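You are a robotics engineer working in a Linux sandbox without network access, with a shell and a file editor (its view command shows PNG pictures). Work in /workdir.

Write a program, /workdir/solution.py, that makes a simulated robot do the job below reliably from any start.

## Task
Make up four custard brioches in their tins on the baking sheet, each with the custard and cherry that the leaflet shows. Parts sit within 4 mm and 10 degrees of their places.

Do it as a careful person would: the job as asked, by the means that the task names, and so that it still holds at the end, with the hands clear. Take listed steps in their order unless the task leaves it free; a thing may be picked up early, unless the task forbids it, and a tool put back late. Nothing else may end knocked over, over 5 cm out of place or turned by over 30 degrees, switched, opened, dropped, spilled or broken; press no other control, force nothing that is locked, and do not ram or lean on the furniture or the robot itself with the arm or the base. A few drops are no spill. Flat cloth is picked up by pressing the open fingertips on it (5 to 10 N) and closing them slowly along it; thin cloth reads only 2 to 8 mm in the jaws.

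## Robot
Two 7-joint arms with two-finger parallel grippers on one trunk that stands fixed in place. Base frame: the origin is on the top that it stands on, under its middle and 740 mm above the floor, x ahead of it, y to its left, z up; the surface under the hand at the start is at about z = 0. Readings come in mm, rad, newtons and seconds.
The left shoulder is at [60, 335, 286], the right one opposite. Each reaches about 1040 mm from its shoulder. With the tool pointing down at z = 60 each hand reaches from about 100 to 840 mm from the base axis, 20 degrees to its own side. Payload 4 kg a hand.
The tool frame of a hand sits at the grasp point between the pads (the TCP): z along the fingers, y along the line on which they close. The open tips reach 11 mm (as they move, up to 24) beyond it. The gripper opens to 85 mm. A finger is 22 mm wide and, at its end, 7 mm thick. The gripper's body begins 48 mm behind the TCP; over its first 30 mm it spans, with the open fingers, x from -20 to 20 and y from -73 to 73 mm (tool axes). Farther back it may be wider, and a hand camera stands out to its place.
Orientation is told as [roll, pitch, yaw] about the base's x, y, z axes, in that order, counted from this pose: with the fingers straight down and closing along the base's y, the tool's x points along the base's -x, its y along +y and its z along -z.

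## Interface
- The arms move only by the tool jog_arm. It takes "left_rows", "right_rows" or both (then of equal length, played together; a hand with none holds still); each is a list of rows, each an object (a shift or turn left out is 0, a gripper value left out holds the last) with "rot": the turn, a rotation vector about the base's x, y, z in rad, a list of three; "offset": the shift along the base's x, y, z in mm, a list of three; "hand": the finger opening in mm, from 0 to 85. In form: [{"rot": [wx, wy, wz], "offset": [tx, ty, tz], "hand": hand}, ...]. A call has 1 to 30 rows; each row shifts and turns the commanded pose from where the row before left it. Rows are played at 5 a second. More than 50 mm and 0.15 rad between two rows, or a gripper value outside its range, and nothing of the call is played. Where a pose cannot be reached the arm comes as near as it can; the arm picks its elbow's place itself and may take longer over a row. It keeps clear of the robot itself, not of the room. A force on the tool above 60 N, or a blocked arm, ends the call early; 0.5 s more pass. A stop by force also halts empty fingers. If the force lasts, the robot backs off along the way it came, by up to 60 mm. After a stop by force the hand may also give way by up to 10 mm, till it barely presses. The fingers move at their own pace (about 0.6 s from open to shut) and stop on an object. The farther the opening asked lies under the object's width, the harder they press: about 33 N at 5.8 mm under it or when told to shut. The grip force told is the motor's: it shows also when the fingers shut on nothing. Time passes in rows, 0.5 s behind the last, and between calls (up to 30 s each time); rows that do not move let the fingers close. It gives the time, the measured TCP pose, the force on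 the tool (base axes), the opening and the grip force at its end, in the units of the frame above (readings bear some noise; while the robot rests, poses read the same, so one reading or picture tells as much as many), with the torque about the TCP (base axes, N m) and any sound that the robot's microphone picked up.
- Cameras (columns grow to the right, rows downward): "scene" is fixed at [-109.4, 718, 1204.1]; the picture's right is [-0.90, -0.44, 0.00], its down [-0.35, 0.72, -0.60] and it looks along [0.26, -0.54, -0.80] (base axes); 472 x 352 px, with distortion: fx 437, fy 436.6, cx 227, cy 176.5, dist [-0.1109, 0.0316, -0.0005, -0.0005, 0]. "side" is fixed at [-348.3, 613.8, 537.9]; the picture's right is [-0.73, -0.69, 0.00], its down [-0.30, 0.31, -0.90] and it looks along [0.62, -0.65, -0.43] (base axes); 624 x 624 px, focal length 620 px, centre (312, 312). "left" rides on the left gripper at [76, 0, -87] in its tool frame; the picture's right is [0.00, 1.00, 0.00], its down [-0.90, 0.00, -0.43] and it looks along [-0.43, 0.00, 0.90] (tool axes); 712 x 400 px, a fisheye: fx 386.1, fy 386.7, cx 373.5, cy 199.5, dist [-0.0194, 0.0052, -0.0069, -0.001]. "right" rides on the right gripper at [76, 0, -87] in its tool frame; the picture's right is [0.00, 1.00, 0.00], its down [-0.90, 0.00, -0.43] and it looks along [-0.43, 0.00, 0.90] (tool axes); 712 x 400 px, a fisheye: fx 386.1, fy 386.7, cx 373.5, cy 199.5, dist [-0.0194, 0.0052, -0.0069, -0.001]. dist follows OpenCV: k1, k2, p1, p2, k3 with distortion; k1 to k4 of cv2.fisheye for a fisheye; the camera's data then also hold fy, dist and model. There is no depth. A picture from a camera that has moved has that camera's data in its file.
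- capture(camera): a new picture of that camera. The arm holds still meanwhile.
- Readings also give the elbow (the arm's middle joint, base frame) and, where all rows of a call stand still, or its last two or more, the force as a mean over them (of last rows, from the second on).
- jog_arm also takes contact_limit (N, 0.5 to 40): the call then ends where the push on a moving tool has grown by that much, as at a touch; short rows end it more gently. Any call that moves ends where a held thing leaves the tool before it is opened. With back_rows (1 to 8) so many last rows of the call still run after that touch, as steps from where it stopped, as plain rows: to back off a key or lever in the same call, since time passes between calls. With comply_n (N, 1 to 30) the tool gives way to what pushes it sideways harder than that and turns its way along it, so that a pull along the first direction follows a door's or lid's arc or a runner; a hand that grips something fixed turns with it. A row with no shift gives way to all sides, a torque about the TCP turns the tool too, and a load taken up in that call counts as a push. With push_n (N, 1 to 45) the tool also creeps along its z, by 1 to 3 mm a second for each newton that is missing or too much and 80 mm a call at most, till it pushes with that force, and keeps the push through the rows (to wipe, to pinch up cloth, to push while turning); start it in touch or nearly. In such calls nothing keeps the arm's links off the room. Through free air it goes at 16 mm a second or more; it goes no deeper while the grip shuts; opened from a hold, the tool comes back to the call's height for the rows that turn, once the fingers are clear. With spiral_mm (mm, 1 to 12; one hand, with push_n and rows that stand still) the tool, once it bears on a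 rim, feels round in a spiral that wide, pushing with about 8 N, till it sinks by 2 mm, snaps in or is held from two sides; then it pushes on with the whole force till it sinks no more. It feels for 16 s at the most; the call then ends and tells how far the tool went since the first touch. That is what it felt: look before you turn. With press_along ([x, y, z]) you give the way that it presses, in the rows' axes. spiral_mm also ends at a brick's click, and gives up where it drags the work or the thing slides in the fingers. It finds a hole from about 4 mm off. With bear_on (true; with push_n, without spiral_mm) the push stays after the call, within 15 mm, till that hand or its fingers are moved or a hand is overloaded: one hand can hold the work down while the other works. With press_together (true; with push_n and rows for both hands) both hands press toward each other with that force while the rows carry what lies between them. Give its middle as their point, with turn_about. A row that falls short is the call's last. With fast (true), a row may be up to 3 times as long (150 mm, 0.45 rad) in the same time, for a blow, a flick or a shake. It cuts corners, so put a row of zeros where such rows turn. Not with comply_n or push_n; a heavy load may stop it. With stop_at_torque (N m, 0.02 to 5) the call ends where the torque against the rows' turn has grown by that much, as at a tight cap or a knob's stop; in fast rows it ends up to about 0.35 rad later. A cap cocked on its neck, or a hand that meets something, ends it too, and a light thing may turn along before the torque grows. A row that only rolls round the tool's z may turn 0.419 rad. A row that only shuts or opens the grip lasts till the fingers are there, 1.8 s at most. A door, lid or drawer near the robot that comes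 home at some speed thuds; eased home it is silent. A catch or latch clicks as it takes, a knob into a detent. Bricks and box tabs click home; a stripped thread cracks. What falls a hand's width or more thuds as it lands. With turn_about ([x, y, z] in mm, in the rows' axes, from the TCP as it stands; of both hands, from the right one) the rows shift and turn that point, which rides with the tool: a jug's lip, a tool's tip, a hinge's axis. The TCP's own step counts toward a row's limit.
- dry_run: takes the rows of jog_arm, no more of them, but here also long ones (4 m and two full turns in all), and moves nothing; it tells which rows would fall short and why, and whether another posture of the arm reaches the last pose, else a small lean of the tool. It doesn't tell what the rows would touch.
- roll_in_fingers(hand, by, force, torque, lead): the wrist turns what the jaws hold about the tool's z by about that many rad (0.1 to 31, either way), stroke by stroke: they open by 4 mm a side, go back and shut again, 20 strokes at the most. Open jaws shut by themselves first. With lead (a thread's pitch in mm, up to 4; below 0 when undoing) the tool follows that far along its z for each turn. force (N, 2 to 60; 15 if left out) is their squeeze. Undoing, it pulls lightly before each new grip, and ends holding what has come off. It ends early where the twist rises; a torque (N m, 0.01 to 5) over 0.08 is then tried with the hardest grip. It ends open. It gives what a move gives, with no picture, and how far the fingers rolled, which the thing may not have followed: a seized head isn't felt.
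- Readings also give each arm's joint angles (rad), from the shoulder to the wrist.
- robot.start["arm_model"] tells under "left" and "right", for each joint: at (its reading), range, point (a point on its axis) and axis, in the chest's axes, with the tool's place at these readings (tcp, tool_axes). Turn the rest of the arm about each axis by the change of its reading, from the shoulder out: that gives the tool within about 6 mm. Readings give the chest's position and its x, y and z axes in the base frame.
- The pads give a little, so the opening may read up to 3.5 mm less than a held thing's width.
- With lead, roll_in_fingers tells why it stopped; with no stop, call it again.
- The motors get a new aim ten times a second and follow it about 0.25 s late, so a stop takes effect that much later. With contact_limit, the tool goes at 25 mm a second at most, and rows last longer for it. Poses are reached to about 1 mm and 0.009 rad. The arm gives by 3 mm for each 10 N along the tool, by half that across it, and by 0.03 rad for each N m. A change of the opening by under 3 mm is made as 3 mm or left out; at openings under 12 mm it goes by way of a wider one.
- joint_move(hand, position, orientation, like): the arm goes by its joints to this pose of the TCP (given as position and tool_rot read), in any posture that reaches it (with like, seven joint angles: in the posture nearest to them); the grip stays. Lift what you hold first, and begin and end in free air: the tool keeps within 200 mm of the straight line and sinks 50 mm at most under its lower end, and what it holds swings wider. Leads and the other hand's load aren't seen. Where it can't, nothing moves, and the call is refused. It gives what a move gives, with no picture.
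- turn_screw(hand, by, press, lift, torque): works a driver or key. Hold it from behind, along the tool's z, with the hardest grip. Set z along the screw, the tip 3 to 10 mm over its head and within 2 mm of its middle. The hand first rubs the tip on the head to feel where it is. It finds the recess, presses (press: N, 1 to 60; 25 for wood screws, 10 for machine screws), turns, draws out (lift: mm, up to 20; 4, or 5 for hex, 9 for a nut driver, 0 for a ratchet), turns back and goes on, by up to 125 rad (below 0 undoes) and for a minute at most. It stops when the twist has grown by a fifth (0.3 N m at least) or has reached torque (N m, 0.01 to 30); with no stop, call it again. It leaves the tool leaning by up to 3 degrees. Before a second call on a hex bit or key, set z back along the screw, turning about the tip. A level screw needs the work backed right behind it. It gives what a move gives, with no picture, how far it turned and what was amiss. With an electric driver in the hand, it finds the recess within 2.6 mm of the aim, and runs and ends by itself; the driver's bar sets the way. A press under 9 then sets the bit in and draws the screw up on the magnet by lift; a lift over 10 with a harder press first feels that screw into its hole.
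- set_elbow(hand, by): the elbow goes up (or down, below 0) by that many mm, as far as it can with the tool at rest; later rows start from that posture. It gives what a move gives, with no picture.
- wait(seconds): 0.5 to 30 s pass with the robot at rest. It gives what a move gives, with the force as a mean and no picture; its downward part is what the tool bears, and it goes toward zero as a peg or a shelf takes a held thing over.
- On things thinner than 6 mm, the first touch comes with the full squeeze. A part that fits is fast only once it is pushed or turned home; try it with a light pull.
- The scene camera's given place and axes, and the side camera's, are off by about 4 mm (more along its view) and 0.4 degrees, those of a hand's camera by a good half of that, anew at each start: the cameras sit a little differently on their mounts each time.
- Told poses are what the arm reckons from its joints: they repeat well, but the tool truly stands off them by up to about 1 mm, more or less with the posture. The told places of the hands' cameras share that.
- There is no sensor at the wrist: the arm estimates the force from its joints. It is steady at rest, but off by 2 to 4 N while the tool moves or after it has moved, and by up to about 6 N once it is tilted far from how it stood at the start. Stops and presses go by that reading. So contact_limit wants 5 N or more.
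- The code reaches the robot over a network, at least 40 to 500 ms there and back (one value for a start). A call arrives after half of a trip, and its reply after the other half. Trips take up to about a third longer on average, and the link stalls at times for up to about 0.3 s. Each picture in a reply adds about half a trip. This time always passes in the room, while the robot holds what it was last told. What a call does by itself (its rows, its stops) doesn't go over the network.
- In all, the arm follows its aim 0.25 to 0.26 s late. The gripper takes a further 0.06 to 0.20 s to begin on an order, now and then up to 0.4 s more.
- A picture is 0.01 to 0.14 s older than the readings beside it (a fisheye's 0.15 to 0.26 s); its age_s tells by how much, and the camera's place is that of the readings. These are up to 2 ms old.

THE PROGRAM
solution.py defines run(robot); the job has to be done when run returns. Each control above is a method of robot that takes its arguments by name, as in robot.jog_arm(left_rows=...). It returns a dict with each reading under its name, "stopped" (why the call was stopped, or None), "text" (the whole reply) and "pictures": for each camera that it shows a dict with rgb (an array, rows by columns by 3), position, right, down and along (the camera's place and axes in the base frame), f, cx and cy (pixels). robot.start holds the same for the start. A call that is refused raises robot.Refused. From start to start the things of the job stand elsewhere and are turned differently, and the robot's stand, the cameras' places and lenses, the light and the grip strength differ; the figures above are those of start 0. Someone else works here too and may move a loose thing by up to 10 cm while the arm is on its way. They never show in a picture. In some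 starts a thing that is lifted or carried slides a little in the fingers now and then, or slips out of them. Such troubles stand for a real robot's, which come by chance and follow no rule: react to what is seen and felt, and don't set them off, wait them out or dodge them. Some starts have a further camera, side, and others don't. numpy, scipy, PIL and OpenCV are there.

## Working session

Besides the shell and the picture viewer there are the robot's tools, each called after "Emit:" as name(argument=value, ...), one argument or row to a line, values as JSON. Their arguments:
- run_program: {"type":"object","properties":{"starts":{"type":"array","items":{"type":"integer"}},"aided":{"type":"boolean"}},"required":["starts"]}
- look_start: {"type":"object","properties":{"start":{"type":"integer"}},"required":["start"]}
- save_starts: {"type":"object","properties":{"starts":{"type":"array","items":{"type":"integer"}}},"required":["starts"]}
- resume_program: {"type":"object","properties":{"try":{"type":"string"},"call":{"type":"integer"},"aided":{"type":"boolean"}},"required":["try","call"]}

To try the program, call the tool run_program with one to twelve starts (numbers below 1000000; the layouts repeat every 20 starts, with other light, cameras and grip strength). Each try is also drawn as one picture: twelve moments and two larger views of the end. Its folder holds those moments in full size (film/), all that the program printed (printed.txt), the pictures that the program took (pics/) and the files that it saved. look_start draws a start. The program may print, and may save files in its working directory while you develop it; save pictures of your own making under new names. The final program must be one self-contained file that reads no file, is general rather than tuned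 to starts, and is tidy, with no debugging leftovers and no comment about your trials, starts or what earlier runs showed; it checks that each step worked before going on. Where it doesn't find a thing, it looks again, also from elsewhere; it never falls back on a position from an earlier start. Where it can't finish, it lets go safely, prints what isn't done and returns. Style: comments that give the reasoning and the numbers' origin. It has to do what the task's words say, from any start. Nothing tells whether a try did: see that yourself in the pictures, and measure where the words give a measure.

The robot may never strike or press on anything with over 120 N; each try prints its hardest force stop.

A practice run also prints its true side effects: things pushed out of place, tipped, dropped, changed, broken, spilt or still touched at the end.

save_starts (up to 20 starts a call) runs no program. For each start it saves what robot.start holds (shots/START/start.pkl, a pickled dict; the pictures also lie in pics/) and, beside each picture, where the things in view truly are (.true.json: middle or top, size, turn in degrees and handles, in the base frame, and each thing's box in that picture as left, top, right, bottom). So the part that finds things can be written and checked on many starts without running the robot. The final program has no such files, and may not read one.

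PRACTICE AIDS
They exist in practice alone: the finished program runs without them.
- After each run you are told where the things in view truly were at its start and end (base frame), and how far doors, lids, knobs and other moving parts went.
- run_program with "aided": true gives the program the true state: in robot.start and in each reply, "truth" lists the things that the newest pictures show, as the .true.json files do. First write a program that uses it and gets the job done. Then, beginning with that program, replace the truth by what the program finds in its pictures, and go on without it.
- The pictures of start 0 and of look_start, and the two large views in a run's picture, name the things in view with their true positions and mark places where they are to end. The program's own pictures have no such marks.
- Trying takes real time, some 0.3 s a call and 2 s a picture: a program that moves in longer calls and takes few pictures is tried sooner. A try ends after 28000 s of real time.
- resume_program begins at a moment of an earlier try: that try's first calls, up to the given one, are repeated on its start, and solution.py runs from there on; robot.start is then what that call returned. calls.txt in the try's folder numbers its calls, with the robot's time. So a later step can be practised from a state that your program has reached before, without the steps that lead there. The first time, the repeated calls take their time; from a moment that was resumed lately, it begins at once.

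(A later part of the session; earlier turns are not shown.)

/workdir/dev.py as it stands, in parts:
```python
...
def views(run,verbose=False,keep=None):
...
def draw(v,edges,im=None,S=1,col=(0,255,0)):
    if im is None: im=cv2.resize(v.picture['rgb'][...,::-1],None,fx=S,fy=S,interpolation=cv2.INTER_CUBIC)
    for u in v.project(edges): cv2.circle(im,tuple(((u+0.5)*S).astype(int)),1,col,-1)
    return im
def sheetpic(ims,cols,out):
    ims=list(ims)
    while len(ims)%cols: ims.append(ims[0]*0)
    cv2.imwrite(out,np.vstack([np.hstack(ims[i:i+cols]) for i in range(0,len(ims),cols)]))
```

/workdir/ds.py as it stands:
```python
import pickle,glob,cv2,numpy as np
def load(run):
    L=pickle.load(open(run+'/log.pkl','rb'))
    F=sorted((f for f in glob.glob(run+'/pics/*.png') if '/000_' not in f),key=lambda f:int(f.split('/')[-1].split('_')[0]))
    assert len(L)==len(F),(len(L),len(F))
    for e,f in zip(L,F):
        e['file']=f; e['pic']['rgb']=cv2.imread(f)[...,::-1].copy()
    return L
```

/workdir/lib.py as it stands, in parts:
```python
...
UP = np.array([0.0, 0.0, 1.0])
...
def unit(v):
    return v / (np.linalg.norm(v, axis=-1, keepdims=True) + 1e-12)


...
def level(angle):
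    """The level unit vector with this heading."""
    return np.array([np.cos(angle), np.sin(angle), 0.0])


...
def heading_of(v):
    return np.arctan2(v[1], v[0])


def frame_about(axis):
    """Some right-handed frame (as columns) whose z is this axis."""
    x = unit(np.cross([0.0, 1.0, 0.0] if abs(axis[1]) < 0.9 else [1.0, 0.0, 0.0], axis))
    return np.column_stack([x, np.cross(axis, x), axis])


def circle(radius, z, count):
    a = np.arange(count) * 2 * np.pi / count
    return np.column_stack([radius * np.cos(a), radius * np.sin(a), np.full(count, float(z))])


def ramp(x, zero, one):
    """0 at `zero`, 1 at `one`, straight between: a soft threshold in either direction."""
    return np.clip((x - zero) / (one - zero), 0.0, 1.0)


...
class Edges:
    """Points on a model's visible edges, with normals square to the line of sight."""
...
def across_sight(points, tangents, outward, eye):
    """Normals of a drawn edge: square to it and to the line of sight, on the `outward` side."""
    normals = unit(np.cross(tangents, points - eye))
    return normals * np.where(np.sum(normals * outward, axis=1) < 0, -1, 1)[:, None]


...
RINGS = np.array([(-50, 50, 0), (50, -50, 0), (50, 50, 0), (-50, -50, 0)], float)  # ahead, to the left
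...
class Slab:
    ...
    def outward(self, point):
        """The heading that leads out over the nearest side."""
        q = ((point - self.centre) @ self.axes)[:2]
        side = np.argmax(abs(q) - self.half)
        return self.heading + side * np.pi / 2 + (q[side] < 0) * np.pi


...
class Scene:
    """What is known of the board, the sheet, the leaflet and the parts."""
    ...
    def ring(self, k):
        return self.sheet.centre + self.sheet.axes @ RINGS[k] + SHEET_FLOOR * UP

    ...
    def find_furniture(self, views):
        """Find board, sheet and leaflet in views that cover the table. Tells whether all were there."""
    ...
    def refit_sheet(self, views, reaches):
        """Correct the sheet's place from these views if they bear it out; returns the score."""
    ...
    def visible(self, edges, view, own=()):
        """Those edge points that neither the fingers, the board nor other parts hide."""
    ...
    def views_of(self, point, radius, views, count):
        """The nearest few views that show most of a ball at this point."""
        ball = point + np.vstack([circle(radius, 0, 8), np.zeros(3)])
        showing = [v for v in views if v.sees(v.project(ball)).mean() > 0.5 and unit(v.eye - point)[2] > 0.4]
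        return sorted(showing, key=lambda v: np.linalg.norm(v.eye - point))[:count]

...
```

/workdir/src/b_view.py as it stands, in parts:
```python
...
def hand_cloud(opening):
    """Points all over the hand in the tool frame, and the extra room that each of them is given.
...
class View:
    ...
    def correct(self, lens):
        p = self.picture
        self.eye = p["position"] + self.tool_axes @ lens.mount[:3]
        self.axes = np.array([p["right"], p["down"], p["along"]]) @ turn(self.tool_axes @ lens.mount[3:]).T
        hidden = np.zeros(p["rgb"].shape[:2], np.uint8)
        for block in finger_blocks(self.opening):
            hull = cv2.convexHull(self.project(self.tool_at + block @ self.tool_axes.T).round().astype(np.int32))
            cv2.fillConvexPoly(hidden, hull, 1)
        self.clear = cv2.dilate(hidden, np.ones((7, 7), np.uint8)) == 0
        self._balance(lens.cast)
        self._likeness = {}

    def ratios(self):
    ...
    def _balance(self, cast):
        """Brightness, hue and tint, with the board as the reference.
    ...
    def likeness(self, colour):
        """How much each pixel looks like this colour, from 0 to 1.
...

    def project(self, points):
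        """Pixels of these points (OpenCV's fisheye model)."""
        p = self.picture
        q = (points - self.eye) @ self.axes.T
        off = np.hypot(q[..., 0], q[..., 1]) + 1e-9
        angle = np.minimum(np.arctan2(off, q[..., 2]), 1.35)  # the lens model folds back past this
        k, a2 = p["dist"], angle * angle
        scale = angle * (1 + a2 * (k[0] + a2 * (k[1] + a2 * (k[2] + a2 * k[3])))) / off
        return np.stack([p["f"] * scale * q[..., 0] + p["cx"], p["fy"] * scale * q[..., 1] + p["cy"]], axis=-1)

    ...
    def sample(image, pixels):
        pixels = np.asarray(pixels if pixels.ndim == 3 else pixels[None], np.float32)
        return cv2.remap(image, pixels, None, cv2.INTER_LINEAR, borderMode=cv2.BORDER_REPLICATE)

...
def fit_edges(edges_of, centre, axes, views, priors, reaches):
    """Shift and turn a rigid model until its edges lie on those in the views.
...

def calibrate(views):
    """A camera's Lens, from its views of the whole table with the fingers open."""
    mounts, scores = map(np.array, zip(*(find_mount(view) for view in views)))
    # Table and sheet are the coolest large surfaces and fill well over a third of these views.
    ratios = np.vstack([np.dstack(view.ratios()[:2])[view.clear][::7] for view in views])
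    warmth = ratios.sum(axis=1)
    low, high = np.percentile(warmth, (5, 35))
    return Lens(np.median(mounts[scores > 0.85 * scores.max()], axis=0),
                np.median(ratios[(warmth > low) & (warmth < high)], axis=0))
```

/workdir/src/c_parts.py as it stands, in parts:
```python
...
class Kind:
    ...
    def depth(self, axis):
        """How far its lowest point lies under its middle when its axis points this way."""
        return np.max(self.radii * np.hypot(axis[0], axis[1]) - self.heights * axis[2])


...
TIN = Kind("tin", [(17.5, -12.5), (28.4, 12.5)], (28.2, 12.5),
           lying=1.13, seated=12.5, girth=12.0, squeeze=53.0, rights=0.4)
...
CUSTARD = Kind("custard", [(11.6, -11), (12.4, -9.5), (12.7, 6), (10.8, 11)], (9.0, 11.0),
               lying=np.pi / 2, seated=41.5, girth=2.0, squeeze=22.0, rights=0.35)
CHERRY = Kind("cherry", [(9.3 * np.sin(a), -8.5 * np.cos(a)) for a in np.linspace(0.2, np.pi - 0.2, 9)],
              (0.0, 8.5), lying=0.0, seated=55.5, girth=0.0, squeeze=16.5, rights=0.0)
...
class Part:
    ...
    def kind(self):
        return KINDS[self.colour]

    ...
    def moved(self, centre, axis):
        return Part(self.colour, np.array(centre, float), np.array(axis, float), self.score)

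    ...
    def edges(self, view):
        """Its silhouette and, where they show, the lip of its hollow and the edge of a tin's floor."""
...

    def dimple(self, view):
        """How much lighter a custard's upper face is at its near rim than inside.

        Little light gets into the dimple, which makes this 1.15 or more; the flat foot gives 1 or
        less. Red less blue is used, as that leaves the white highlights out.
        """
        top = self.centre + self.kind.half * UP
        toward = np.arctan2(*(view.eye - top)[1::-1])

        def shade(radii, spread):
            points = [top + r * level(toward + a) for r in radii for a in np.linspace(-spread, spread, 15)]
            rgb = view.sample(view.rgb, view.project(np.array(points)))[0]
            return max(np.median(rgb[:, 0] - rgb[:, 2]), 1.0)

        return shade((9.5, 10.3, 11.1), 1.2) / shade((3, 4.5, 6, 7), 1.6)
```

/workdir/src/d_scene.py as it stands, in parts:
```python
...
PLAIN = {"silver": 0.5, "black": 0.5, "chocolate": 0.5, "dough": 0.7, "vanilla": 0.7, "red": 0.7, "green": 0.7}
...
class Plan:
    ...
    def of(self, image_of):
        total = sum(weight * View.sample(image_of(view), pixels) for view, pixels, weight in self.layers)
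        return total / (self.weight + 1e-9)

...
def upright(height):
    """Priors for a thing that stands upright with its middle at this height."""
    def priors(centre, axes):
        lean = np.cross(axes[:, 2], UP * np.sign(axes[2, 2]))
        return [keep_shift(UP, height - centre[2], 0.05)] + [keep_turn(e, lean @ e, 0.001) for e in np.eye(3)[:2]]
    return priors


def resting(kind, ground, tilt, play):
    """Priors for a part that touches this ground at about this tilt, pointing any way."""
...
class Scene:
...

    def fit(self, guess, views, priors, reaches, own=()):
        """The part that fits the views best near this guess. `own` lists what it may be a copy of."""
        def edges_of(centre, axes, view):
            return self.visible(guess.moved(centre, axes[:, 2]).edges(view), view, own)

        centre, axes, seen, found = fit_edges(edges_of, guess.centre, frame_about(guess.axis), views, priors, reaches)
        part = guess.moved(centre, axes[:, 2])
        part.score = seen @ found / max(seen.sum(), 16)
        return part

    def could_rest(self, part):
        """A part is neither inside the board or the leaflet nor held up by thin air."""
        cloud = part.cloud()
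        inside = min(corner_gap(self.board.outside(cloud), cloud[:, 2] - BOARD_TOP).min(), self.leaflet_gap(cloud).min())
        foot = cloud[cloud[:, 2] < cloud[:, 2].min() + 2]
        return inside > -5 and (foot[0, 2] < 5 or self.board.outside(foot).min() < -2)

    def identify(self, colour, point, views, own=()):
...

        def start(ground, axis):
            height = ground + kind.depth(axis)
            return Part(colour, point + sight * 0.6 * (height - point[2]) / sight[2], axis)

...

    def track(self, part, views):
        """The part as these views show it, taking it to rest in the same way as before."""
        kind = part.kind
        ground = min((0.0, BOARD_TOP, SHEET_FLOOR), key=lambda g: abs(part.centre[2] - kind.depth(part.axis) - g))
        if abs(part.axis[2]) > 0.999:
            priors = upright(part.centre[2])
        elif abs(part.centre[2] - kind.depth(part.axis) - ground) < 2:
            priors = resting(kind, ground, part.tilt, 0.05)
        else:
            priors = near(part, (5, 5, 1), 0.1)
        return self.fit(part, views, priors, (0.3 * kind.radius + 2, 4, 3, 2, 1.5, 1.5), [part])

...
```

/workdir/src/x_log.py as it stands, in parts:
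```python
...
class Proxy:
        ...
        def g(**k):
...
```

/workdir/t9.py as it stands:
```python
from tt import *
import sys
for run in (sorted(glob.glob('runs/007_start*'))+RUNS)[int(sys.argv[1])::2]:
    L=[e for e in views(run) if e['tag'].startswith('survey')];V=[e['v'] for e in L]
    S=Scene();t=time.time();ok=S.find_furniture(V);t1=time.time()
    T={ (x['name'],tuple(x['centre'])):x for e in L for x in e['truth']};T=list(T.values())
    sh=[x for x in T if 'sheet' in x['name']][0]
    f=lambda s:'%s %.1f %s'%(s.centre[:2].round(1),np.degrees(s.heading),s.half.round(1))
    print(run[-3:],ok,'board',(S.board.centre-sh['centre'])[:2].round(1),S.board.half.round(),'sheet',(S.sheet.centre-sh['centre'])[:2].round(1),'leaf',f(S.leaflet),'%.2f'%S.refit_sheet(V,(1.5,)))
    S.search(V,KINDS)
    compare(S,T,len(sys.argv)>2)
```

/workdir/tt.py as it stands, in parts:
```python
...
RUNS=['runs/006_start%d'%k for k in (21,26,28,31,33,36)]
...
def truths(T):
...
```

```bash
cd /workdir && python3 - <<'EOF'
import re
p='src/b_view.py';s=open(p).read()
s=s.replace('''        self._balance(lens.cast)
        self._likeness = {}
''','''        self._balance(lens.cast)
        self._maps = {}
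''').replace('self._likeness','self._maps')
s=s.replace('''    def project(self, points):
        """Pixels of these''','''    def _directions(self, blur):
        """Each pixel's edge direction as a doubled angle's cosine and sine, fading with the contrast."""
        if blur not in self._maps:
            log = np.log(self.rgb + 12)
            channels = np.dstack([log.mean(axis=2), 2 * (log[..., :2] - log[..., 1:])])
            du, dv = (cv2.Sobel(channels, -1, *order, scale=0.25) for order in ((1, 0), (0, 1)))
            uu, vv, uv = ((a * b).sum(axis=2) for a, b in ((du, du), (dv, dv), (du, dv)))
            doubled = np.dstack([uu - vv, 2 * uv]) / (uu + vv + 0.08 ** 2)[..., None]
            self._maps[blur] = cv2.GaussianBlur(doubled * self.clear[..., None], (0, 0), blur)
        return self._maps[blur]

    def agreement(self, edges, shifts):
        """For each shift of a model, how many of its edge points then lie along edges of the picture."""
        start = self.project(edges.points)
        across = self.project(edges.points + edges.normals) - start
        middle = edges.points.mean(axis=0)
        pixels = start + (self.project(middle + shifts) - self.project(middle))[:, None]
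        angle = 2 * np.arctan2(across[:, 1], across[:, 0])
        doubled = self.sample(self._directions(int(np.ceil(np.median(np.linalg.norm(across, axis=1)) / 1.5))), pixels)
        total = doubled[..., 0] @ np.cos(angle) + doubled[..., 1] @ np.sin(angle)
        if edges.colour:
            inside, outside = (self.sample(self.likeness(edges.colour), pixels + k * across) for k in (-2, 2))
            total += 0.5 * (inside - outside) @ edges.outer
        return total

    def project(self, points):
        """Pixels of these''')
s=s.replace("\n\n\n\n\ndef calibrate","\n\n\ndef calibrate")
open(p,'w').write(s)

p='src/c_parts.py';s=open(p).read()
s=s.replace('''    def dimple(self, view):''','''    def fill(self, edges, view):
        """The share of its wall that has its colour. Silver mirrors anything, but is never black all over."""
        wall = [self.centre + share * (edges.points[edges.outer] - self.centre) for share in (0.7, 0.85)]
        like = view.sample(view.likeness("black" if self.colour == "silver" else self.colour), view.project(np.array(wall)))
        return 1 - like.mean() if self.colour == "silver" else like.mean()

    def dimple(self, view):''')
open(p,'w').write(s)
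EOF
cat > t13.py <<'EOF'
from tt import *
import collections,sys
R=collections.defaultdict(list)
for run in (sorted(glob.glob('runs/007_start*'))+RUNS)[int(sys.argv[1])::2]:
    L=[e for e in views(run)];V=[e['v'] for e in L if e['tag'].startswith('survey')]
    S=Scene();S.find_furniture(V)
    T={ (x['name'],tuple(x['centre'])):x for e in L for x in e['truth']};P=truths(list(T.values()))
    S.loose=P
    for p in P:
        if p.t['tilt']:
            a=np.radians(p.t['tilt']);p.axis=np.cos(a)*UP+np.sin(a)*level(S.board.outward(p.centre))
    for p in P:
        vs=S.views_of(p.centre,p.kind.radius,V,4)
        for col in ([p.colour] if p.kind is not TIN else ['silver','black']):
            q=Part(col,p.centre,p.axis)
            f=[]
            for v in vs:
                e=S.visible(q.edges(v),v,[p])
                if e.outer.sum()>5:f.append((q.fill(e,v),e.outer.sum()))
            if f:
                f=np.array(f);R[p.colour,col,p.t['tilt']>0].append(f[:,0]@f[:,1]/f[:,1].sum())
for k in sorted(R): print(k,np.percentile(R[k],(0,10,50,90,100)).round(2),len(R[k]))
EOF
python3 -c "import dev"; python3 t13.py 0 > o0 & python3 t13.py 1 > o1; wait; cat o0 o1
```

```text
('black', 'black', False) [0.89 0.91 0.96 0.99 0.99] 14
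('black', 'black', True) [0.76 0.78 0.85 0.91 0.93] 4
('black', 'silver', False) [0.01 0.01 0.04 0.09 0.11] 14
('black', 'silver', True) [0.07 0.09 0.15 0.22 0.24] 4
('chocolate', 'chocolate', False) [0.76 0.77 0.81 0.9  0.93] 14
('chocolate', 'chocolate', True) [0.87 0.87 0.89 0.95 0.97] 4
('dough', 'dough', False) [0.97 0.98 0.99 1.   1.  ] 30
('dough', 'dough', True) [0.98 0.99 1.   1.   1.  ] 6
('green', 'green', False) [0.88 0.92 0.95 0.99 0.99] 9
('red', 'red', False) [0.89 0.94 0.98 0.99 1.  ] 18
('silver', 'black', False) [0. 0. 0. 0. 0.] 15
('silver', 'black', True) [0.01 0.01 0.02 0.03 0.03] 3
('silver', 'silver', False) [1. 1. 1. 1. 1.] 15
('silver', 'silver', True) [0.97 0.97 0.98 0.99 0.99] 3
('vanilla', 'vanilla', False) [0.88 0.93 0.97 1.   1.  ] 18
('black', 'black', False) [0.92 0.92 0.97 1.   1.  ] 14
('black', 'black', True) [0.8  0.83 0.9  0.93 0.94] 4
('black', 'silver', False) [0.   0.   0.03 0.08 0.08] 14
('black', 'silver', True) [0.06 0.07 0.1  0.17 0.2 ] 4
('chocolate', 'chocolate', False) [0.71 0.76 0.81 0.89 0.97] 14
('chocolate', 'chocolate', True) [0.97 0.97 0.98 0.99 0.99] 4
('dough', 'dough', False) [0.9  0.98 1.   1.   1.  ] 32
('dough', 'dough', True) [1. 1. 1. 1. 1.] 4
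('green', 'green', False) [0.83 0.87 0.95 0.97 0.97] 9
('red', 'red', False) [0.92 0.93 0.97 0.99 0.99] 18
('silver', 'black', False) [0. 0. 0. 0. 0.] 12
('silver', 'black', True) [0.   0.   0.01 0.03 0.05] 6
('silver', 'silver', False) [1. 1. 1. 1. 1.] 12
('silver', 'silver', True) [0.95 0.97 0.99 1.   1.  ] 6
('vanilla', 'vanilla', False) [0.85 0.94 0.98 0.99 1.  ] 18
```

```bash
cd /workdir && python3 - <<'EOF'
p='src/d_scene.py';s=open(p).read()
a=s.index('    def fit(self, guess');b=s.index('    def could_rest')
s=s[:a]+'''    def slide(self, guess, views, reach, own):
        """The guess shifted on the level, by up to `reach`, to where it agrees best with the views."""
        steps = np.arange(-reach, reach + 1, 2.0)
        shifts = np.array(list(itertools.product(steps, steps, [0.0])))
        showing = [(view, self.visible(guess.edges(view), view, own)) for view in views]
        showing = [(view, edges) for view, edges in showing if len(edges.points) >= 8]
        if not showing:
            return guess
        total = sum(view.agreement(edges, shifts) for view, edges in showing)
        part = guess.moved(guess.centre + shifts[np.argmax(total)], guess.axis)
        part.score = total.max() / sum(len(edges.points) for _, edges in showing)
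        return part

    def fit(self, guess, views, priors, reaches, own=()):
        """The part that fits the views best near this guess. `own` lists what it may be a copy of."""
        def edges_of(centre, axes, view):
            return self.visible(guess.moved(centre, axes[:, 2]).edges(view), view, own)

        centre, axes, seen, found = fit_edges(edges_of, guess.centre, frame_about(guess.axis), views, priors, reaches)
        part = guess.moved(centre, axes[:, 2])
        fill = np.concatenate([part.fill(edges_of(centre, axes, view), view) for view in views] + [[0.0]]).mean()
        # The right colour fills over 0.7 of the wall, a wrong one under 0.25.
        part.score = seen @ found / max(seen.sum(), 16) * ramp(fill, 0.25, 0.6)
        return part

'''+s[b:]
a=s.index('        def start(ground, axis):');b=s.index('    def track(')
s=s[:a]+'''        def best_of(poses, count):
            """Slide each (ground, tilt, heading, play) into place, then fit the likeliest few."""
            rough = []
            for ground, tilt, heading, play in poses:
                axis = np.cos(tilt) * UP + np.sin(tilt) * level(self.board.outward(point) + heading)
                height = ground + kind.depth(axis)
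                guess = Part(colour, point + sight * 0.6 * (height - point[2]) / sight[2], axis)
                guess.centre[2] = height
                priors = resting(kind, ground, tilt, play) if play else upright(height)
                rough.append((self.slide(guess, views[:3], 0.6 * kind.radius + 4, own), priors))
            rough.sort(key=lambda fit: -fit[0].score)
            fits = [self.fit(part, views, priors, (4, 3, 2, 1.5, 1.5), own) for part, priors in rough[:count]]
            for part in fits:
                part.score *= self.could_rest(part)
            return max(fits, key=lambda part: part.score)

        standing = best_of([(g, 0.0, 0.0, 0.0) for g in grounds], 2)
        if kind is CHERRY or (from_edge < -kind.radius and standing.score > PLAIN[colour] + 0.1):
            return standing
        poses = [(g, kind.lying, a, 0.04) for g in grounds for a in np.arange(12) * np.pi / 6]
        if abs(from_edge) < kind.radius + 12:  # it may be propped on the board's edge
            poses += [(0.0, tilt, a, 0.15) for tilt in (0.35, 0.6) for a in (-0.4, 0.0, 0.4)]
        if kind is not CUSTARD:  # a custard's two ends are told apart by its dimple, from close by
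            poses += [(g, np.pi, 0.0, 0.0) for g in grounds]
        tipped = best_of(poses, 4)
        return tipped if tipped.score > standing.score + 0.02 else standing  # it has more freedom to fit with

'''+s[b:]
open(p,'w').write(s)
p='src/c_parts.py';s=open(p).read()
a=s.index('    def fill(');b=s.index('    def dimple')
s=s[:a]+'''    def fill(self, edges, view):
        """How well points just inside its outline have its colour. Silver may mirror anything but black."""
        wall = np.vstack([self.centre + share * (edges.points[edges.outer] - self.centre) for share in (0.7, 0.85)])
        if not len(wall):
            return []
        like = view.sample(view.likeness("black" if self.colour == "silver" else self.colour), view.project(wall))[0]
        return 1 - like if self.colour == "silver" else like

'''+s[b:]
open(p,'w').write(s)
EOF
python3 -c "import dev"; time (python3 t9.py 0 v > o0 & python3 t9.py 1 v > o1; wait); cat o0 o1 | cut -c1-110 | sed 's/board.*//'
```

```text
100 True 
       silver tin         [165.  40.  19.] err [-0.2 -0.4 -0.3] tilt 24/26 az 177 score 0.73
102 True 
       dough ball         [366. 386.  22.] err [ 0.  -0.6 -0.6] tilt 61/62 az 86 score 0.79
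       silver tin         [167. -39.  19.] err [-0.6 -0.2  0.3] tilt 26/28 az -176 score 0.68
104 True 
       silver tin         [484. 199.  20.] err [ 0.5 -2.  -0.3] tilt 32/33 az 1 score 0.67
       dough ball         [ 379. -370.   32.] err [-0.2 -0.8 -0. ] tilt 0/0 az 117 score 0.70
       chocolate custard  [ 288. -562.   13.] err [-0.8 -1.2 -0.1] tilt 90/90 az -75 score 0.79
       dough ball         [ 470. -464.   32.] err [-1.4 -0.8 -0. ] tilt 0/0 az -15 score 0.67
107 True 
       black tin          [ 168. -164.   19.] err [-0.2 -0.7  0.4] tilt 31/32 az -178 score 0.57
114 True 
       dough ball         [ 158. -227.   22.] err [ 0.2  0.1 -1. ] tilt 62/62 az -173 score 0.82
       chocolate custard  [149.  24.  13.] err [-0.8  0.8 -0.5] tilt 88/90 az 178 score 0.76
117 True 
       chocolate custard  [ 217. -425.   23.] err [ 0.6  0.4 -0. ] tilt 0/0 az 26 score 0.46
   BAD black tin          [515. 193.  20.] err [ 0.4 -2.3  1.1] tilt 65/65 az 1 score 0.42
t21 True 
       black tin          [522. 236.  20.] err [-0.7  1.7  1.1] tilt 64/65 az -4 score 0.48
       chocolate custard  [ 287. -584.   13.] err [-1.1  0.4 -0.2] tilt 90/90 az -85 score 0.84
t28 True 
       black tin          [154. -19.  21.] err [ 0.9 -0.4  0. ] tilt 64/64 az 171 score 0.48
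       dough ball         [ 339. -636.   22.] err [-0.7 -0.1 -0.8] tilt 63/62 az -92 score 0.79
t33 True 
       dough ball         [447. 391.  22.] err [ 0.3 -1.8 -0.6] tilt 62/62 az 86 score 0.84
       dough ball         [ 406. -591.   22.] err [ 0.2 -1.2 -0.5] tilt 63/64 az -89 score 0.78
       chocolate custard  [ 165. -367.   13.] err [ 0.3 -2.2 -0.4] tilt 89/90 az -173 score 0.72
       dough ball         [ 150. -289.   22.] err [ 0.3 -1.4 -0.8] tilt 63/62 az -175 score 0.82
101 True 
       dough ball         [474. 155.  32.] err [-0.2  0.2 -0. ] tilt 0/0 az -108 score 0.69
       black tin          [522. 236.  20.] err [-0.2  0.2  0.9] tilt 63/65 az -5 score 0.52
       chocolate custard  [ 287. -584.   13.] err [-0.7  0.4 -0.3] tilt 90/90 az -84 score 0.84
103 True 
       silver tin         [167. 114.  19.] err [-1.1 -1.1 -0. ] tilt 27/29 az -177 score 0.72
105 True 
109 True 
       vanilla custard    [ 445. -230.   23.] err [-1.8 -0.5  0. ] tilt 0/0 az -174 score 0.68
       silver tin         [281. 424.  19.] err [-0.5  0.6 -0.1] tilt 24/27 az 93 score 0.69
       black tin          [163. 102.  18.] err [0.2 1.  0.2] tilt 23/24 az -177 score 0.49
       dough ball         [ 186. -216.   32.] err [-1.2 -1.8 -0. ] tilt 0/0 az 132 score 0.67
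       chocolate custard  [ 428. -323.   23.] err [-1.2 -1.3 -0. ] tilt 0/0 az -173 score 0.42
115 True 
       silver tin         [393. 478.  19.] err [ 0.7 -0.5 -0.5] tilt 23/26 az 88 score 0.74
       dough ball         [528. 311.  21.] err [-0.  -1.3  0.2] tilt 64/65 az -1 score 0.88
       dough ball         [ 259. -486.   22.] err [-0.9 -0.2 -0.7] tilt 62/63 az -92 score 0.80
       chocolate custard  [ 361. -155.   23.] err [-0.8  0.1 -0. ] tilt 0/0 az -39 score 0.43
       green cherry       [ 232.         -175.           20.33056591] err [-1.4 -0.8 -0. ] tilt 0/0 az -108 sc
118 True 
       vanilla custard    [450. -31.  23.] err [ 0.6 -0.7  0. ] tilt 0/0 az -136 score 0.67
       silver tin         [480. 369.  21.] err [ 0.3 -1.2  0.1] tilt 64/64 az 7 score 0.76
       chocolate custard  [ 351. -441.   13.] err [-0.8 -0.4 -0.5] tilt 89/90 az -94 score 0.79
t26 True 
       chocolate custard  [ 163. -326.   13.] err [-1.1  1.  -0.3] tilt 89/90 az 179 score 0.87
       black tin          [402. 280.  20.] err [-1.1  0.6  0.4] tilt 65/65 az 86 score 0.57
t31 True 
       silver tin         [ 159. -150.   20.] err [-0.6 -0.4  1.2] tilt 64/65 az -176 score 0.66
       silver tin         [364. 324.  19.] err [ 0.6  0.2 -0.3] tilt 25/27 az 89 score 0.76
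       black tin          [164.   4.  18.] err [-0.4  0.2  0.4] tilt 23/24 az -179 score 0.60
       chocolate custard  [ 423. -289.   23.] err [0.4 0.5 0. ] tilt 0/0 az 176 score 0.44
       dough ball         [ 158. -344.   22.] err [-0.1  0.3 -0.7] tilt 62/61 az -179 score 0.74
t36 True 
       dough ball         [511. 329.  21.] err [-1.7  0.9  0.2] tilt 64/65 az 0 score 0.85
       chocolate custard  [ 384. -501.   11.] err [-0.2 -0.9  0. ] tilt 0/180 az 149 score 0.85
real	1m19.172s
user	2m32.679s
sys	0m1.791s
```

```bash
cd /workdir
cat src/x_data.py; cat > t14.py <<'EOF'
from tt import *
L=views('runs/005_start10',True)
print([ (e['tag']) for e in L][:30])
T=L[-1]['truth']
for t in T: print(t['name'],t['centre'],t['yaw'],t['tilt'])
ims=[]
for e in L:
    if e['tag'].split()[0] in('over','near') and len(ims)<8:
        print(e['tag'],e['cam'],e['v'].tool_at.round(1),np.degrees(heading_of(e['v'].tool_axes[:,1])-np.pi/2).round(1),e['v'].opening)
        ims.append(e['pic']['rgb'][::-1,::-1,::-1])
sheetpic(ims,2,'m0.png')
EOF
python3 t14.py
```

```text
CAM=np.array([76,0,-87.]);AX=np.array([-0.43,0,0.903])
def lookpose(c,yaw,pitch,rng=190):
    R=att(yaw,pitch); return [*(np.array(c)-R@(CAM+rng*AX)),yaw,pitch]
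def run(robot):
    b=Bot(robot)
    T=list(b.truth); sx,sy=T[0]['centre'][:2]
    for k in range(4):
        b.both([257,30+170*k,350,0,0.2],[257,-650+170*k,350,0,0.2]); b.cap('left','survey'); b.cap('right','survey')
    for k in range(3,-1,-1):
        b.both([420,30+170*k,230,0,0.2],[420,-650+170*k,230,0,0.2]); b.cap('left','survey2'); b.cap('right','survey2')
    b.both(PARK['left'],PARK['right'])
    seen={}
    for h in ('left','right'):
        b.go(h,[[sx,sy,170,0,0]],settle=1); b.cap(h,'sheet')
        its=[t for t in T[1:] if (t['centre'][1]>sy)==(h=='left')]
        its.sort(key=lambda t:abs(t['centre'][1]-sy))
        for t in its:
            odd=t['tilt']>5 or t['foot_top_z'][0]<5
            seen[t['name']]=seen.get(t['name'],0)+1
            if not odd and seen[t['name']]>1 and 'silver' not in t['name']: continue
            c=t['centre']; sg=1 if h=='left' else -1
            for yaws in ([0,0.4*sg,-0.4*sg,0.8*sg],[1.3*sg,1.7*sg,0.9*sg],[-0.9*sg,-0.6*sg])[:3 if odd else 1]:
                done=False
                for pitch in (0,0.2,0.4,0.6,-0.3):
                    for yaw in yaws:
                        q=lookpose(c,yaw,pitch)
                        ways=[[*b.pose[h][:2],max(150,b.pose[h][2]),*b.pose[h][3:]],[*q[:2],150,yaw,pitch],q]
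                        if not reach_ok(h,q): continue
                        if b.dry(h,ways):
                            b.go(h,ways,settle=1); b.cap(h,'look %s %s'%(t['name'],c)); done=True; break
                        print('dry',h,np.round(q,2),b.why[:230])
                    if done: break
                print('look',t['name'],c,t['tilt'],done,np.round(b.pose[h],2),b.r[h+'_joint angles'],b.r.get(h+" joints allow a turn about the tool's z of"))
        b.go(h,[[*b.pose[h][:2],200,*b.pose[h][3:]],PARK[h]])
start10 left [ 0.2 -2.2 -3.4  0.  -0.3 -0. ] [ 0.01 -0.02]
start10 right [ 3.7  1.9 -0.9  0.9 -0.2 -0.8] [0.05 0.03]
['hover silver', 'around silver', 'over silver', 'near silver', 'down silver', 'after silver', 'hover silver', 'around silver', 'over silver', 'near silver', 'down silver', 'after silver', 'hover black', 'around black', 'over black', 'near black', 'down black', 'after black', 'hover black', 'around black', 'over black', 'near black', 'down black', 'after black', 'hover dough', 'around dough', 'over dough', 'near dough', 'down dough', 'after dough']
ringed baking sheet [345.0, -150.0, 19.0] -90.0 0
silver fluted tin [295.0, -101.0, 29.0] 135.0 0
hollowed dough ball [352.0, 240.0, 32.0] -168.0 0
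set vanilla custard [294.0, -102.0, 30.0] 126.0 0
red candied cherry [293.0, -101.0, 45.0] -55.0 60
silver fluted tin [394.0, -200.0, 29.0] -107.0 0
hollowed dough ball [394.0, -200.0, 39.0] -136.0 0
set vanilla custard [394.0, -201.0, 58.0] -64.0 0
red candied cherry [395.0, -201.0, 72.0] -76.0 0
black fluted tin [393.0, -101.0, 29.0] -58.0 0
hollowed dough ball [393.0, -101.0, 39.0] -17.0 0
set chocolate custard [394.0, -101.0, 58.0] -20.0 0
green candied cherry [395.0, -101.0, 72.0] -95.0 0
black fluted tin [295.0, -201.0, 29.0] 90.0 0
hollowed dough ball [295.0, -201.0, 39.0] 49.0 0
set chocolate custard [294.0, -200.0, 58.0] -125.0 0
over silver left [ 294.5 -100.2  146.2] 0.2 55.6
near silver left [295.2 -99.6  68. ] 0.2 55.6
over silver left [ 395.7 -200.3  146.2] 0.1 56.0
near silver left [ 395.  -199.2   68.5] 0.1 56.0
over black left [ 394.1 -100.   144. ] -0.0 57.2
near black left [395.2 -99.9  67.2] -0.0 57.2
over black left [ 295.6 -199.9  147. ] -0.0 57.6
near black left [ 295.  -199.8   67.8] -0.0 57.6
```

View /workdir/m0.png

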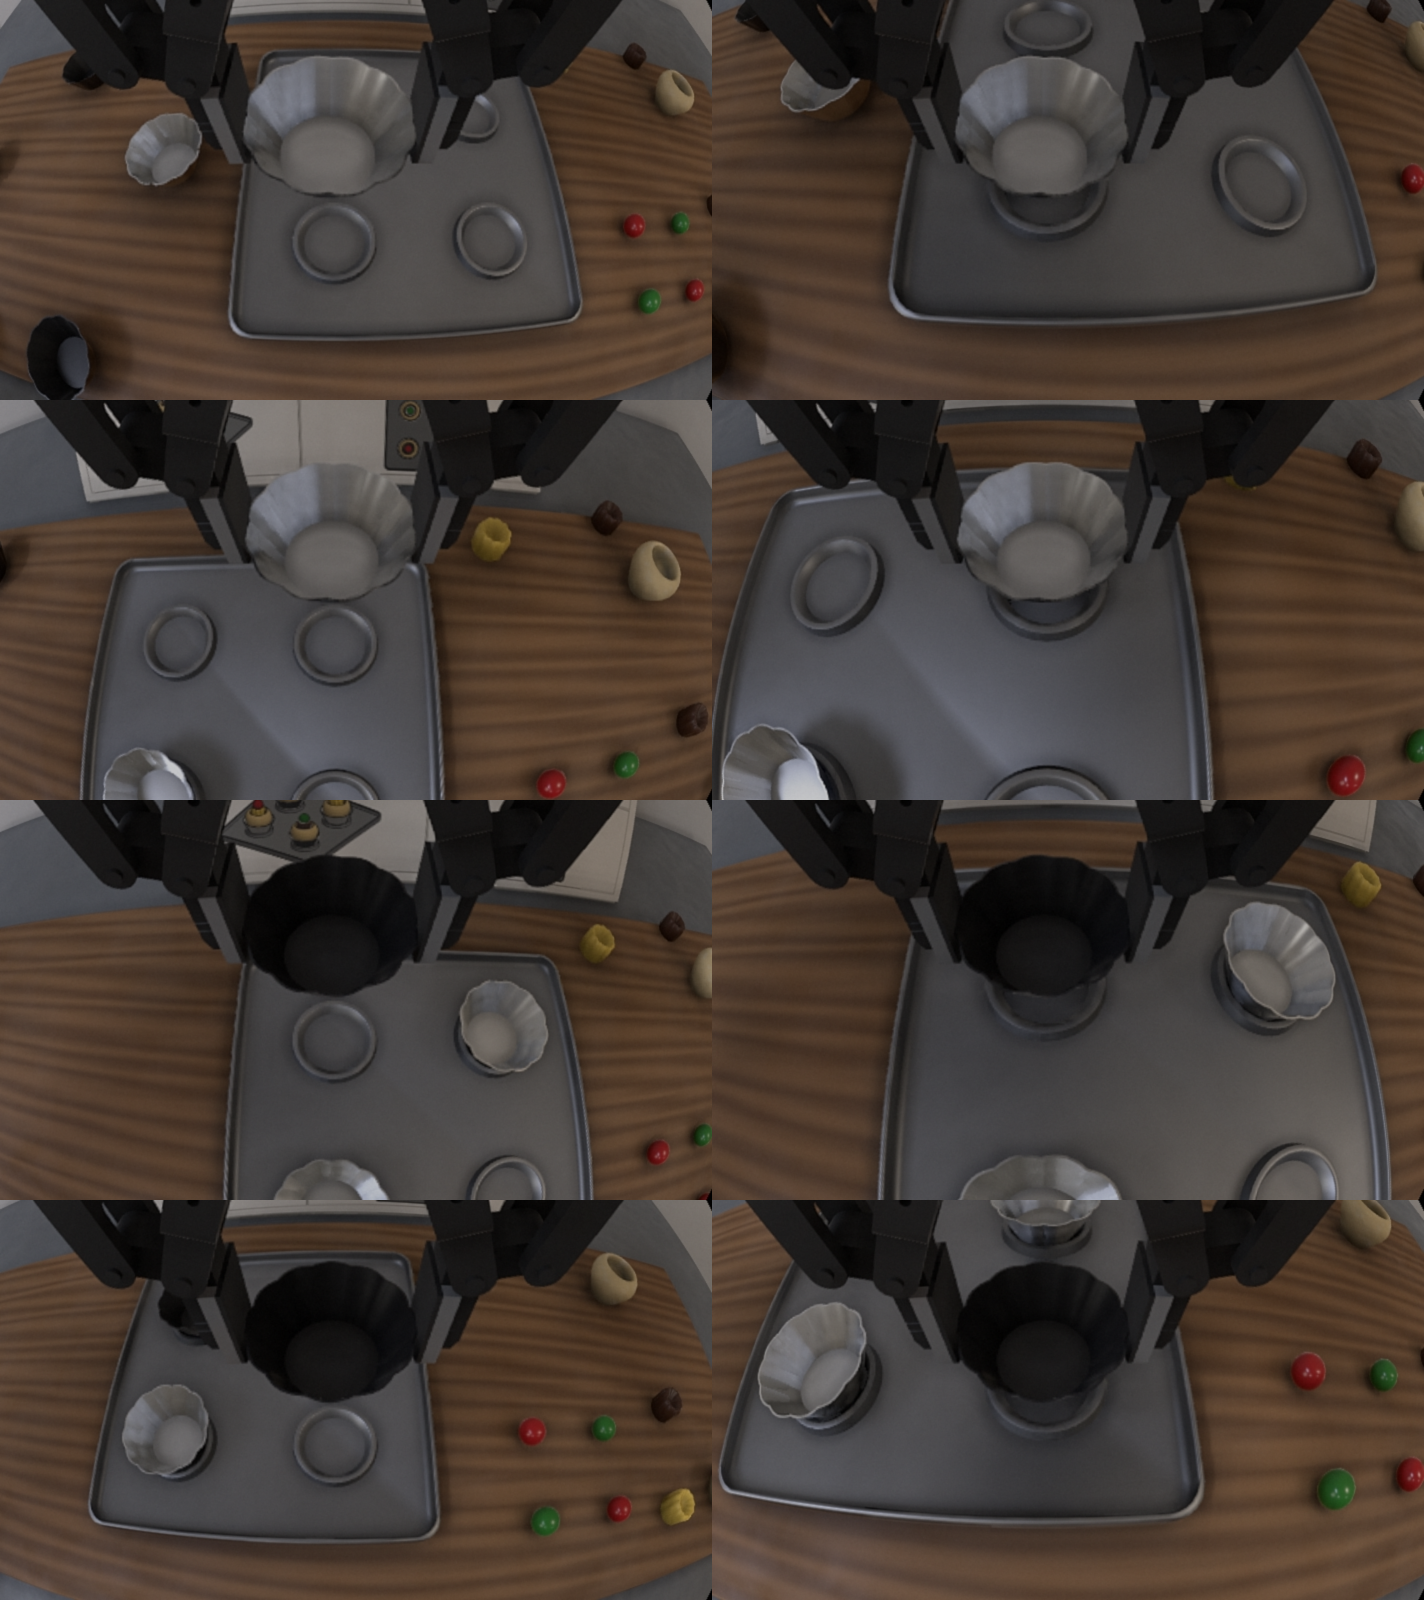

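```bash
cd /workdir && cat > t15.py <<'EOF'
from tt import *
import lib
def ring_edges(S,spec):
    def f(centre,axes,view):
        G=[]
        for r in RINGS:
            c=centre+axes@r
            if unit(view.eye-c)[2]<0.75: continue
            for rad,z in spec:
                o=circle(1.,0.,40);p=c+rad*o+z*UP
                G.append((p,across_sight(p,np.cross(UP,o),o,view.eye)))
        if not G: return Edges(np.zeros((0,3)),np.zeros((0,3)),np.zeros(0,bool),np.zeros(0))
        p,n=(np.vstack([g[k] for g in G]) for k in (0,1))
        return S.visible(Edges(p,n,np.zeros(len(p),bool),np.zeros(len(p)),faint=.06),view)
    return f
ims=[]
for run in RUNS:
    L=views(run);V=[e['v'] for e in L if e['tag'].startswith('survey')]
    S=Scene();S.find_furniture(V);s0=S.sheet
    sh=np.array([x for e in L for x in e['truth'] if 'sheet' in x['name']][0]['centre'])
    print(run[-2:],'survey',(s0.centre-sh)[:2].round(1),np.degrees(s0.heading).round(1))
    for e in L:
        if e['tag']!='sheet': continue
        v=e['v'];S.sheet=s0;sc=S.refit_sheet([v],(4,3,2,1.5));o='   rim %s %.1f %.2f'%((S.sheet.centre-sh)[:2].round(1),np.degrees(S.sheet.heading),sc)
        for spec in ([(24,19)],[(17.5,16.5)],[(24,19),(17.5,16.5)],[(20.5,22.5)]):
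            c,a,seen,found=fit_edges(ring_edges(S,spec),s0.centre,s0.axes,[v],upright(0.),(3,2,1.5,1))
            o+='  | %s %.1f %.2f'%((c-sh)[:2].round(1),np.degrees(heading_of(a[:,0])),found[0])
        print(o)
        if e['cam']=='left':
            u=v.project(S.ring(0)).round().astype(int);R=50
            im=draw(v,ring_edges(S,[(24,19),(17.5,16.5)])(S.sheet.centre,S.sheet.axes,v).points[::2],S=4)
            ims.append(cv2.copyMakeBorder(im,4*R,4*R,4*R,4*R,cv2.BORDER_CONSTANT)[4*u[1]:4*u[1]+8*R,4*u[0]:4*u[0]+8*R][::-1,::-1])
sheetpic(ims,3,'m0.png')
EOF
python3 t15.py
```

```text
21 survey [-0.9  1.5] -1.2
   rim [0.4 2. ] -1.0 0.92  | [0.3 1.3] -1.1 0.77  | [0.  1.8] -1.1 0.59  | [0.2 1.5] -1.2 0.67  | [-1.   2.4] -1.1 0.64
   rim [0.1 0.7] -1.3 0.88  | [-0.3  0.6] -1.2 0.77  | [-0.4  0.7] -1.2 0.63  | [-0.4  0.7] -1.2 0.70  | [-2.   1.2] -1.0 0.63
26 survey [-0.5  0.6] 0.1
   rim [-0.1  0.5] -0.0 0.93  | [0.1 0.1] 0.0 0.77  | [-0.2  0.6] -0.0 0.55  | [-0.   0.3] -0.0 0.66  | [-1.1 -0.1] -0.0 0.61
   rim [0.5 0.7] -0.1 0.88  | [0.  0.5] -0.0 0.75  | [-0.2  0.7] -0.1 0.55  | [-0.1  0.6] -0.1 0.65  | [-1.8  0.7] 0.0 0.61
28 survey [0.8 0.3] -0.2
   rim [1.3 0.4] -0.0 0.92  | [1.3 0.6] 0.1 0.75  | [1.2 0.9] 0.2 0.61  | [1.3 0.6] 0.1 0.68  | [ 0.5 -0.1] -0.0 0.60
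   rim [ 0.5 -0. ] -0.3 0.89  | [0.  0.1] -0.3 0.76  | [-0.1  0.1] -0.3 0.58  | [-0.   0.1] -0.3 0.67  | [0.4 1.1] -0.3 0.53
31 survey [-0.1  0.5] 0.0
   rim [0.3 0.6] -0.2 0.95  | [0.2 0.3] -0.2 0.80  | [0.1 0.8] -0.0 0.64  | [0.2 0.4] -0.2 0.72  | [-0.5 -0.5] -0.3 0.63
   rim [0.4 0.7] 0.0 0.84  | [-0.2  0.5] 0.1 0.75  | [-0.4  0.7] 0.0 0.54  | [-0.3  0.6] 0.1 0.64  | [-0.   0.3] -1.1 0.55
33 survey [ 0.5 -1.4] -0.1
   rim [ 0.8 -2.1] -0.4 0.87  | [ 0.7 -1.2] -0.1 0.74  | [ 0.7 -1.2] -0.3 0.59  | [ 0.7 -1.2] -0.1 0.66  | [ 0.9 -2.1] -0.2 0.57
   rim [ 0.6 -0.6] 0.0 0.87  | [-0.2 -0.3] -0.0 0.72  | [-0.3 -0.4] -0.1 0.57  | [-0.3 -0.4] -0.0 0.65  | [-0.  -2.4] -0.1 0.56
36 survey [-0.9  1.2] -0.9
   rim [-0.   1.8] -1.0 0.92  | [-0.4  1.7] -1.0 0.72  | [-0.7  1.9] -1.0 0.55  | [-0.5  1.8] -1.0 0.63  | [-1.9  0.9] -0.9 0.60
   rim [-0.3  0.4] -1.2 0.92  | [-0.8  0.5] -1.2 0.77  | [-0.9  0.4] -1.2 0.59  | [-0.8  0.4] -1.2 0.68  | [-2.2  1.2] -1.1 0.59
```

View /workdir/m0.png

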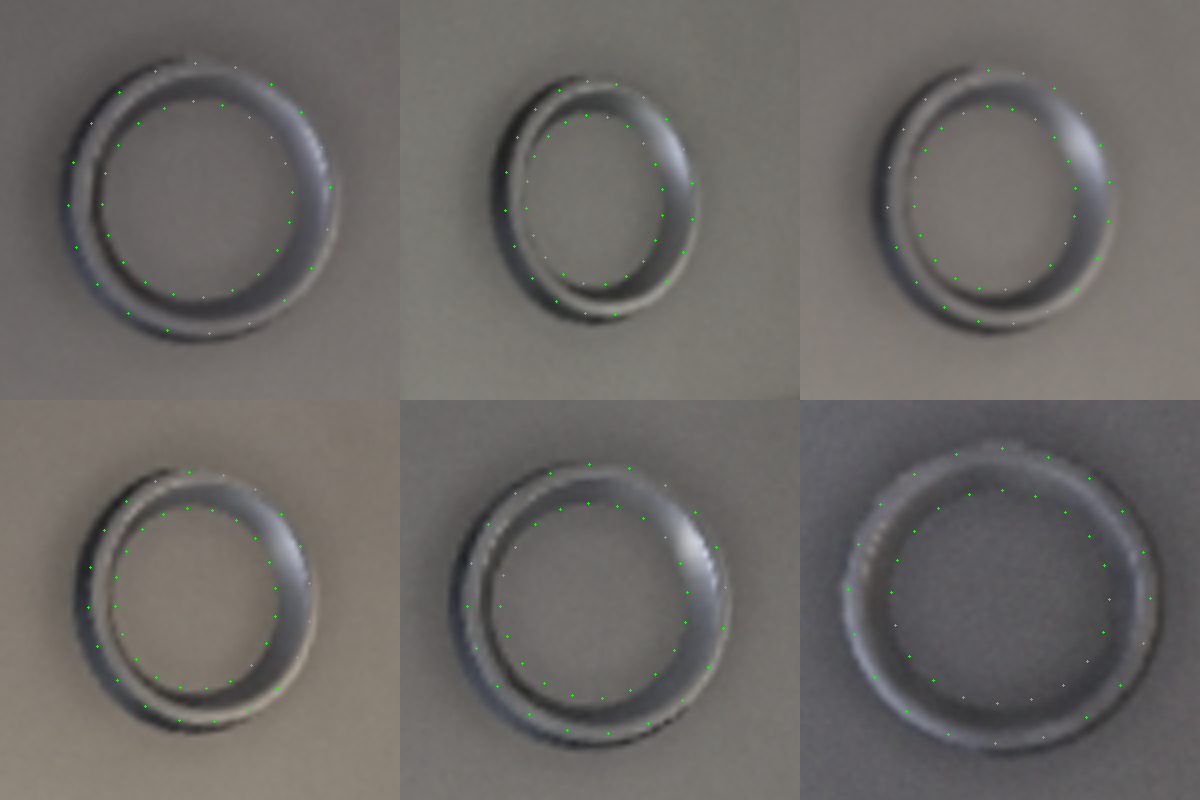

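```bash
cd /workdir && grep -rhi "stop" runs/*/printed.txt runs/*/log.txt 2>/dev/null | cut -c1-260 | sed 's/[0-9.-]\+/N/g' | sort | uniq -c | sort -rn | head -20; grep -h "sheet" tab.txt | cut -c1-100 | head -20; python3 - <<'EOF'
from dev import *
print(len(hand_cloud(50)[0]))
EOF
```

```text
      2 right [N, N, N] N {'stopped': None, 'text': 'every row is in reach', 'every row is in reach': '', 'pictures': {}}
      2 left [N, N, N] N {'stopped': None, 'text': 'every row is in reach', 'every row is in reach': '', 'pictures': {}}
      2 dough N [N, N, N] [N, N, N] stopped in row N (right hand): the held thing left the tool; the commanded pose is now the measured one N w N f N [N, N, N]
      2 !!short of [ N N   N    N    N] right [N, N, N] [N, N, N] stopped in row N (right hand): the held thing left the tool; the commanded pose is now the measured one N w N f N [N, N, N] []
      1 right [N, N, N] N {'stopped': None, 'text': 'right hand would fall short: row N, N, N, N (row N: joint N at its end (N is at the shoulder); short by N mm and N rad; no clear posture reaches the last pose from here)', 'right hand would fall s
      1 right [N, N, N] N {'stopped': None, 'text': 'right hand would fall short: row N, N, N, N (row N: joint N at its end (N is at the shoulder); short by N mm and N rad; no clear posture reaches the last pose from here)', 'right hand would fall 
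      1 right [N, N, N] N {'stopped': None, 'text': 'right hand would fall short: row N (row N: joint N at its end (N is at the shoulder); short by N mm and N rad; no clear posture reaches the last pose from here; it does with the tool turned by [N, N
      1 right [N, N, N] N {'stopped': None, 'text': 'right hand would fall short: row N (row N: joint N at its end (N is at the shoulder); short by N mm and N rad; no clear posture reaches the last pose from here; it does with the tool turned by [N
      1 left [N, N, N] N {'stopped': None, 'text': 'left hand would fall short: row N, N, N (row N: the arm would meet the other arm; short by N mm and N rad; another posture of the arm reaches the last pose)', 'left hand would fall short': 'row N, N, N
      1 left [N, N, N] N {'stopped': None, 'text': "left hand would fall short: row N (row N: the arm would meet the robot's body; short by N mm and N rad; no clear posture reaches the last pose from here; it does with the tool turned by [N, N, N
      1 left [N, N, N] N {'stopped': None, 'text': "left hand would fall short: row N (row N: the arm would meet the robot's body; short by N mm and N rad; no clear posture reaches the last pose from here)", 'left hand would fall short': "row N (row
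      1 left [N, N, N] N {'stopped': None, 'text': "left hand would fall short: row N (row N: the arm would meet the robot's body; short by N mm and N rad; no clear posture reaches the last pose from here)", 'left hand would fall short': "row N (ro
      1 cherry N [N, N, N] [N, N, N] stopped in row N (right hand): the held thing left the tool; the commanded pose is now the measured one N w N f N [N, N, N]
      1 ['stopped', 'text', 'time_s', 'left_position', 'left_tool_rot', 'left_wrist_force', 'left_wrist_torque', 'left_grip_width', 'left_grip_force', 'left_joint angles', 'left_elbow', 'right_position', 'right_tool_rot', 'right_wrist_force', 'right_wrist_torque', 'ri
      1 ['stopped', 'text', 'time_s', 'left_position', 'left_tool_rot', 'left_wrist_force', 'left_mean force', 'left_wrist_torque', 'left_grip_width', 'left_grip_force', 'left_joint angles', 'left_elbow', 'right_position', 'right_tool_rot', 'right_wrist_force', 'right
      1 ['stopped', 'text', 'taken', 'truth', 'pictures']
    ringed baking sheet [345.0, -100.0, 19.0] [220.0, 220.0, 13.0] -90.0 0 [12.0, 25.0]
    ringed baking sheet [331.0, -94.0, 19.0] [220.0, 220.0, 13.0] -91.0 0 [12.0, 25.0]
    ringed baking sheet [345.0, -100.0, 19.0] [220.0, 220.0, 13.0] -90.0 0 [12.0, 25.0]
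    ringed baking sheet [345.0, 100.0, 19.0] [220.0, 220.0, 13.0] -90.0 0 [12.0, 25.0]
    ringed baking sheet [314.0, -69.0, 19.0] [220.0, 220.0, 13.0] -89.0 0 [12.0, 25.0]
    ringed baking sheet [329.0, -25.0, 19.0] [220.0, 220.0, 13.0] -90.0 0 [12.0, 25.0]
    ringed baking sheet [345.0, -200.0, 19.0] [220.0, 220.0, 13.0] -90.0 0 [12.0, 25.0]
    ringed baking sheet [345.0, -200.0, 19.0] [220.0, 220.0, 13.0] -90.0 0 [12.0, 25.0]
    ringed baking sheet [338.0, -151.0, 19.0] [220.0, 220.0, 13.0] -90.0 0 [12.0, 25.0]
    ringed baking sheet [345.0, -50.0, 19.0] [220.0, 220.0, 13.0] -90.0 0 [12.0, 25.0]
    ringed baking sheet [345.0, -150.0, 19.0] [220.0, 220.0, 13.0] -90.0 0 [12.0, 25.0]
    ringed baking sheet [345.0, -150.0, 19.0] [220.0, 220.0, 13.0] -90.0 0 [12.0, 25.0]
    ringed baking sheet [331.0, -68.0, 19.0] [220.0, 220.0, 13.0] -90.0 0 [12.0, 25.0]
    ringed baking sheet [345.0, -100.0, 19.0] [220.0, 220.0, 13.0] -90.0 0 [12.0, 25.0]
    ringed baking sheet [345.0, 0.0, 19.0] [220.0, 220.0, 13.0] -90.0 0 [12.0, 25.0]
    ringed baking sheet [339.0, 3.0, 19.0] [220.0, 220.0, 13.0] -91.0 0 [12.0, 25.0]
    ringed baking sheet [321.0, 8.0, 19.0] [220.0, 220.0, 13.0] -91.0 0 [12.0, 25.0]
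    ringed baking sheet [335.0, -140.0, 19.0] [220.0, 220.0, 13.0] -89.0 0 [12.0, 25.0]
    ringed baking sheet [295.0, 50.0, 19.0] [220.0, 220.0, 13.0] -90.0 0 [12.0, 25.0]
    ringed baking sheet [319.0, -132.0, 19.0] [220.0, 220.0, 13.0] -92.0 0 [12.0, 25.0]
1872
```

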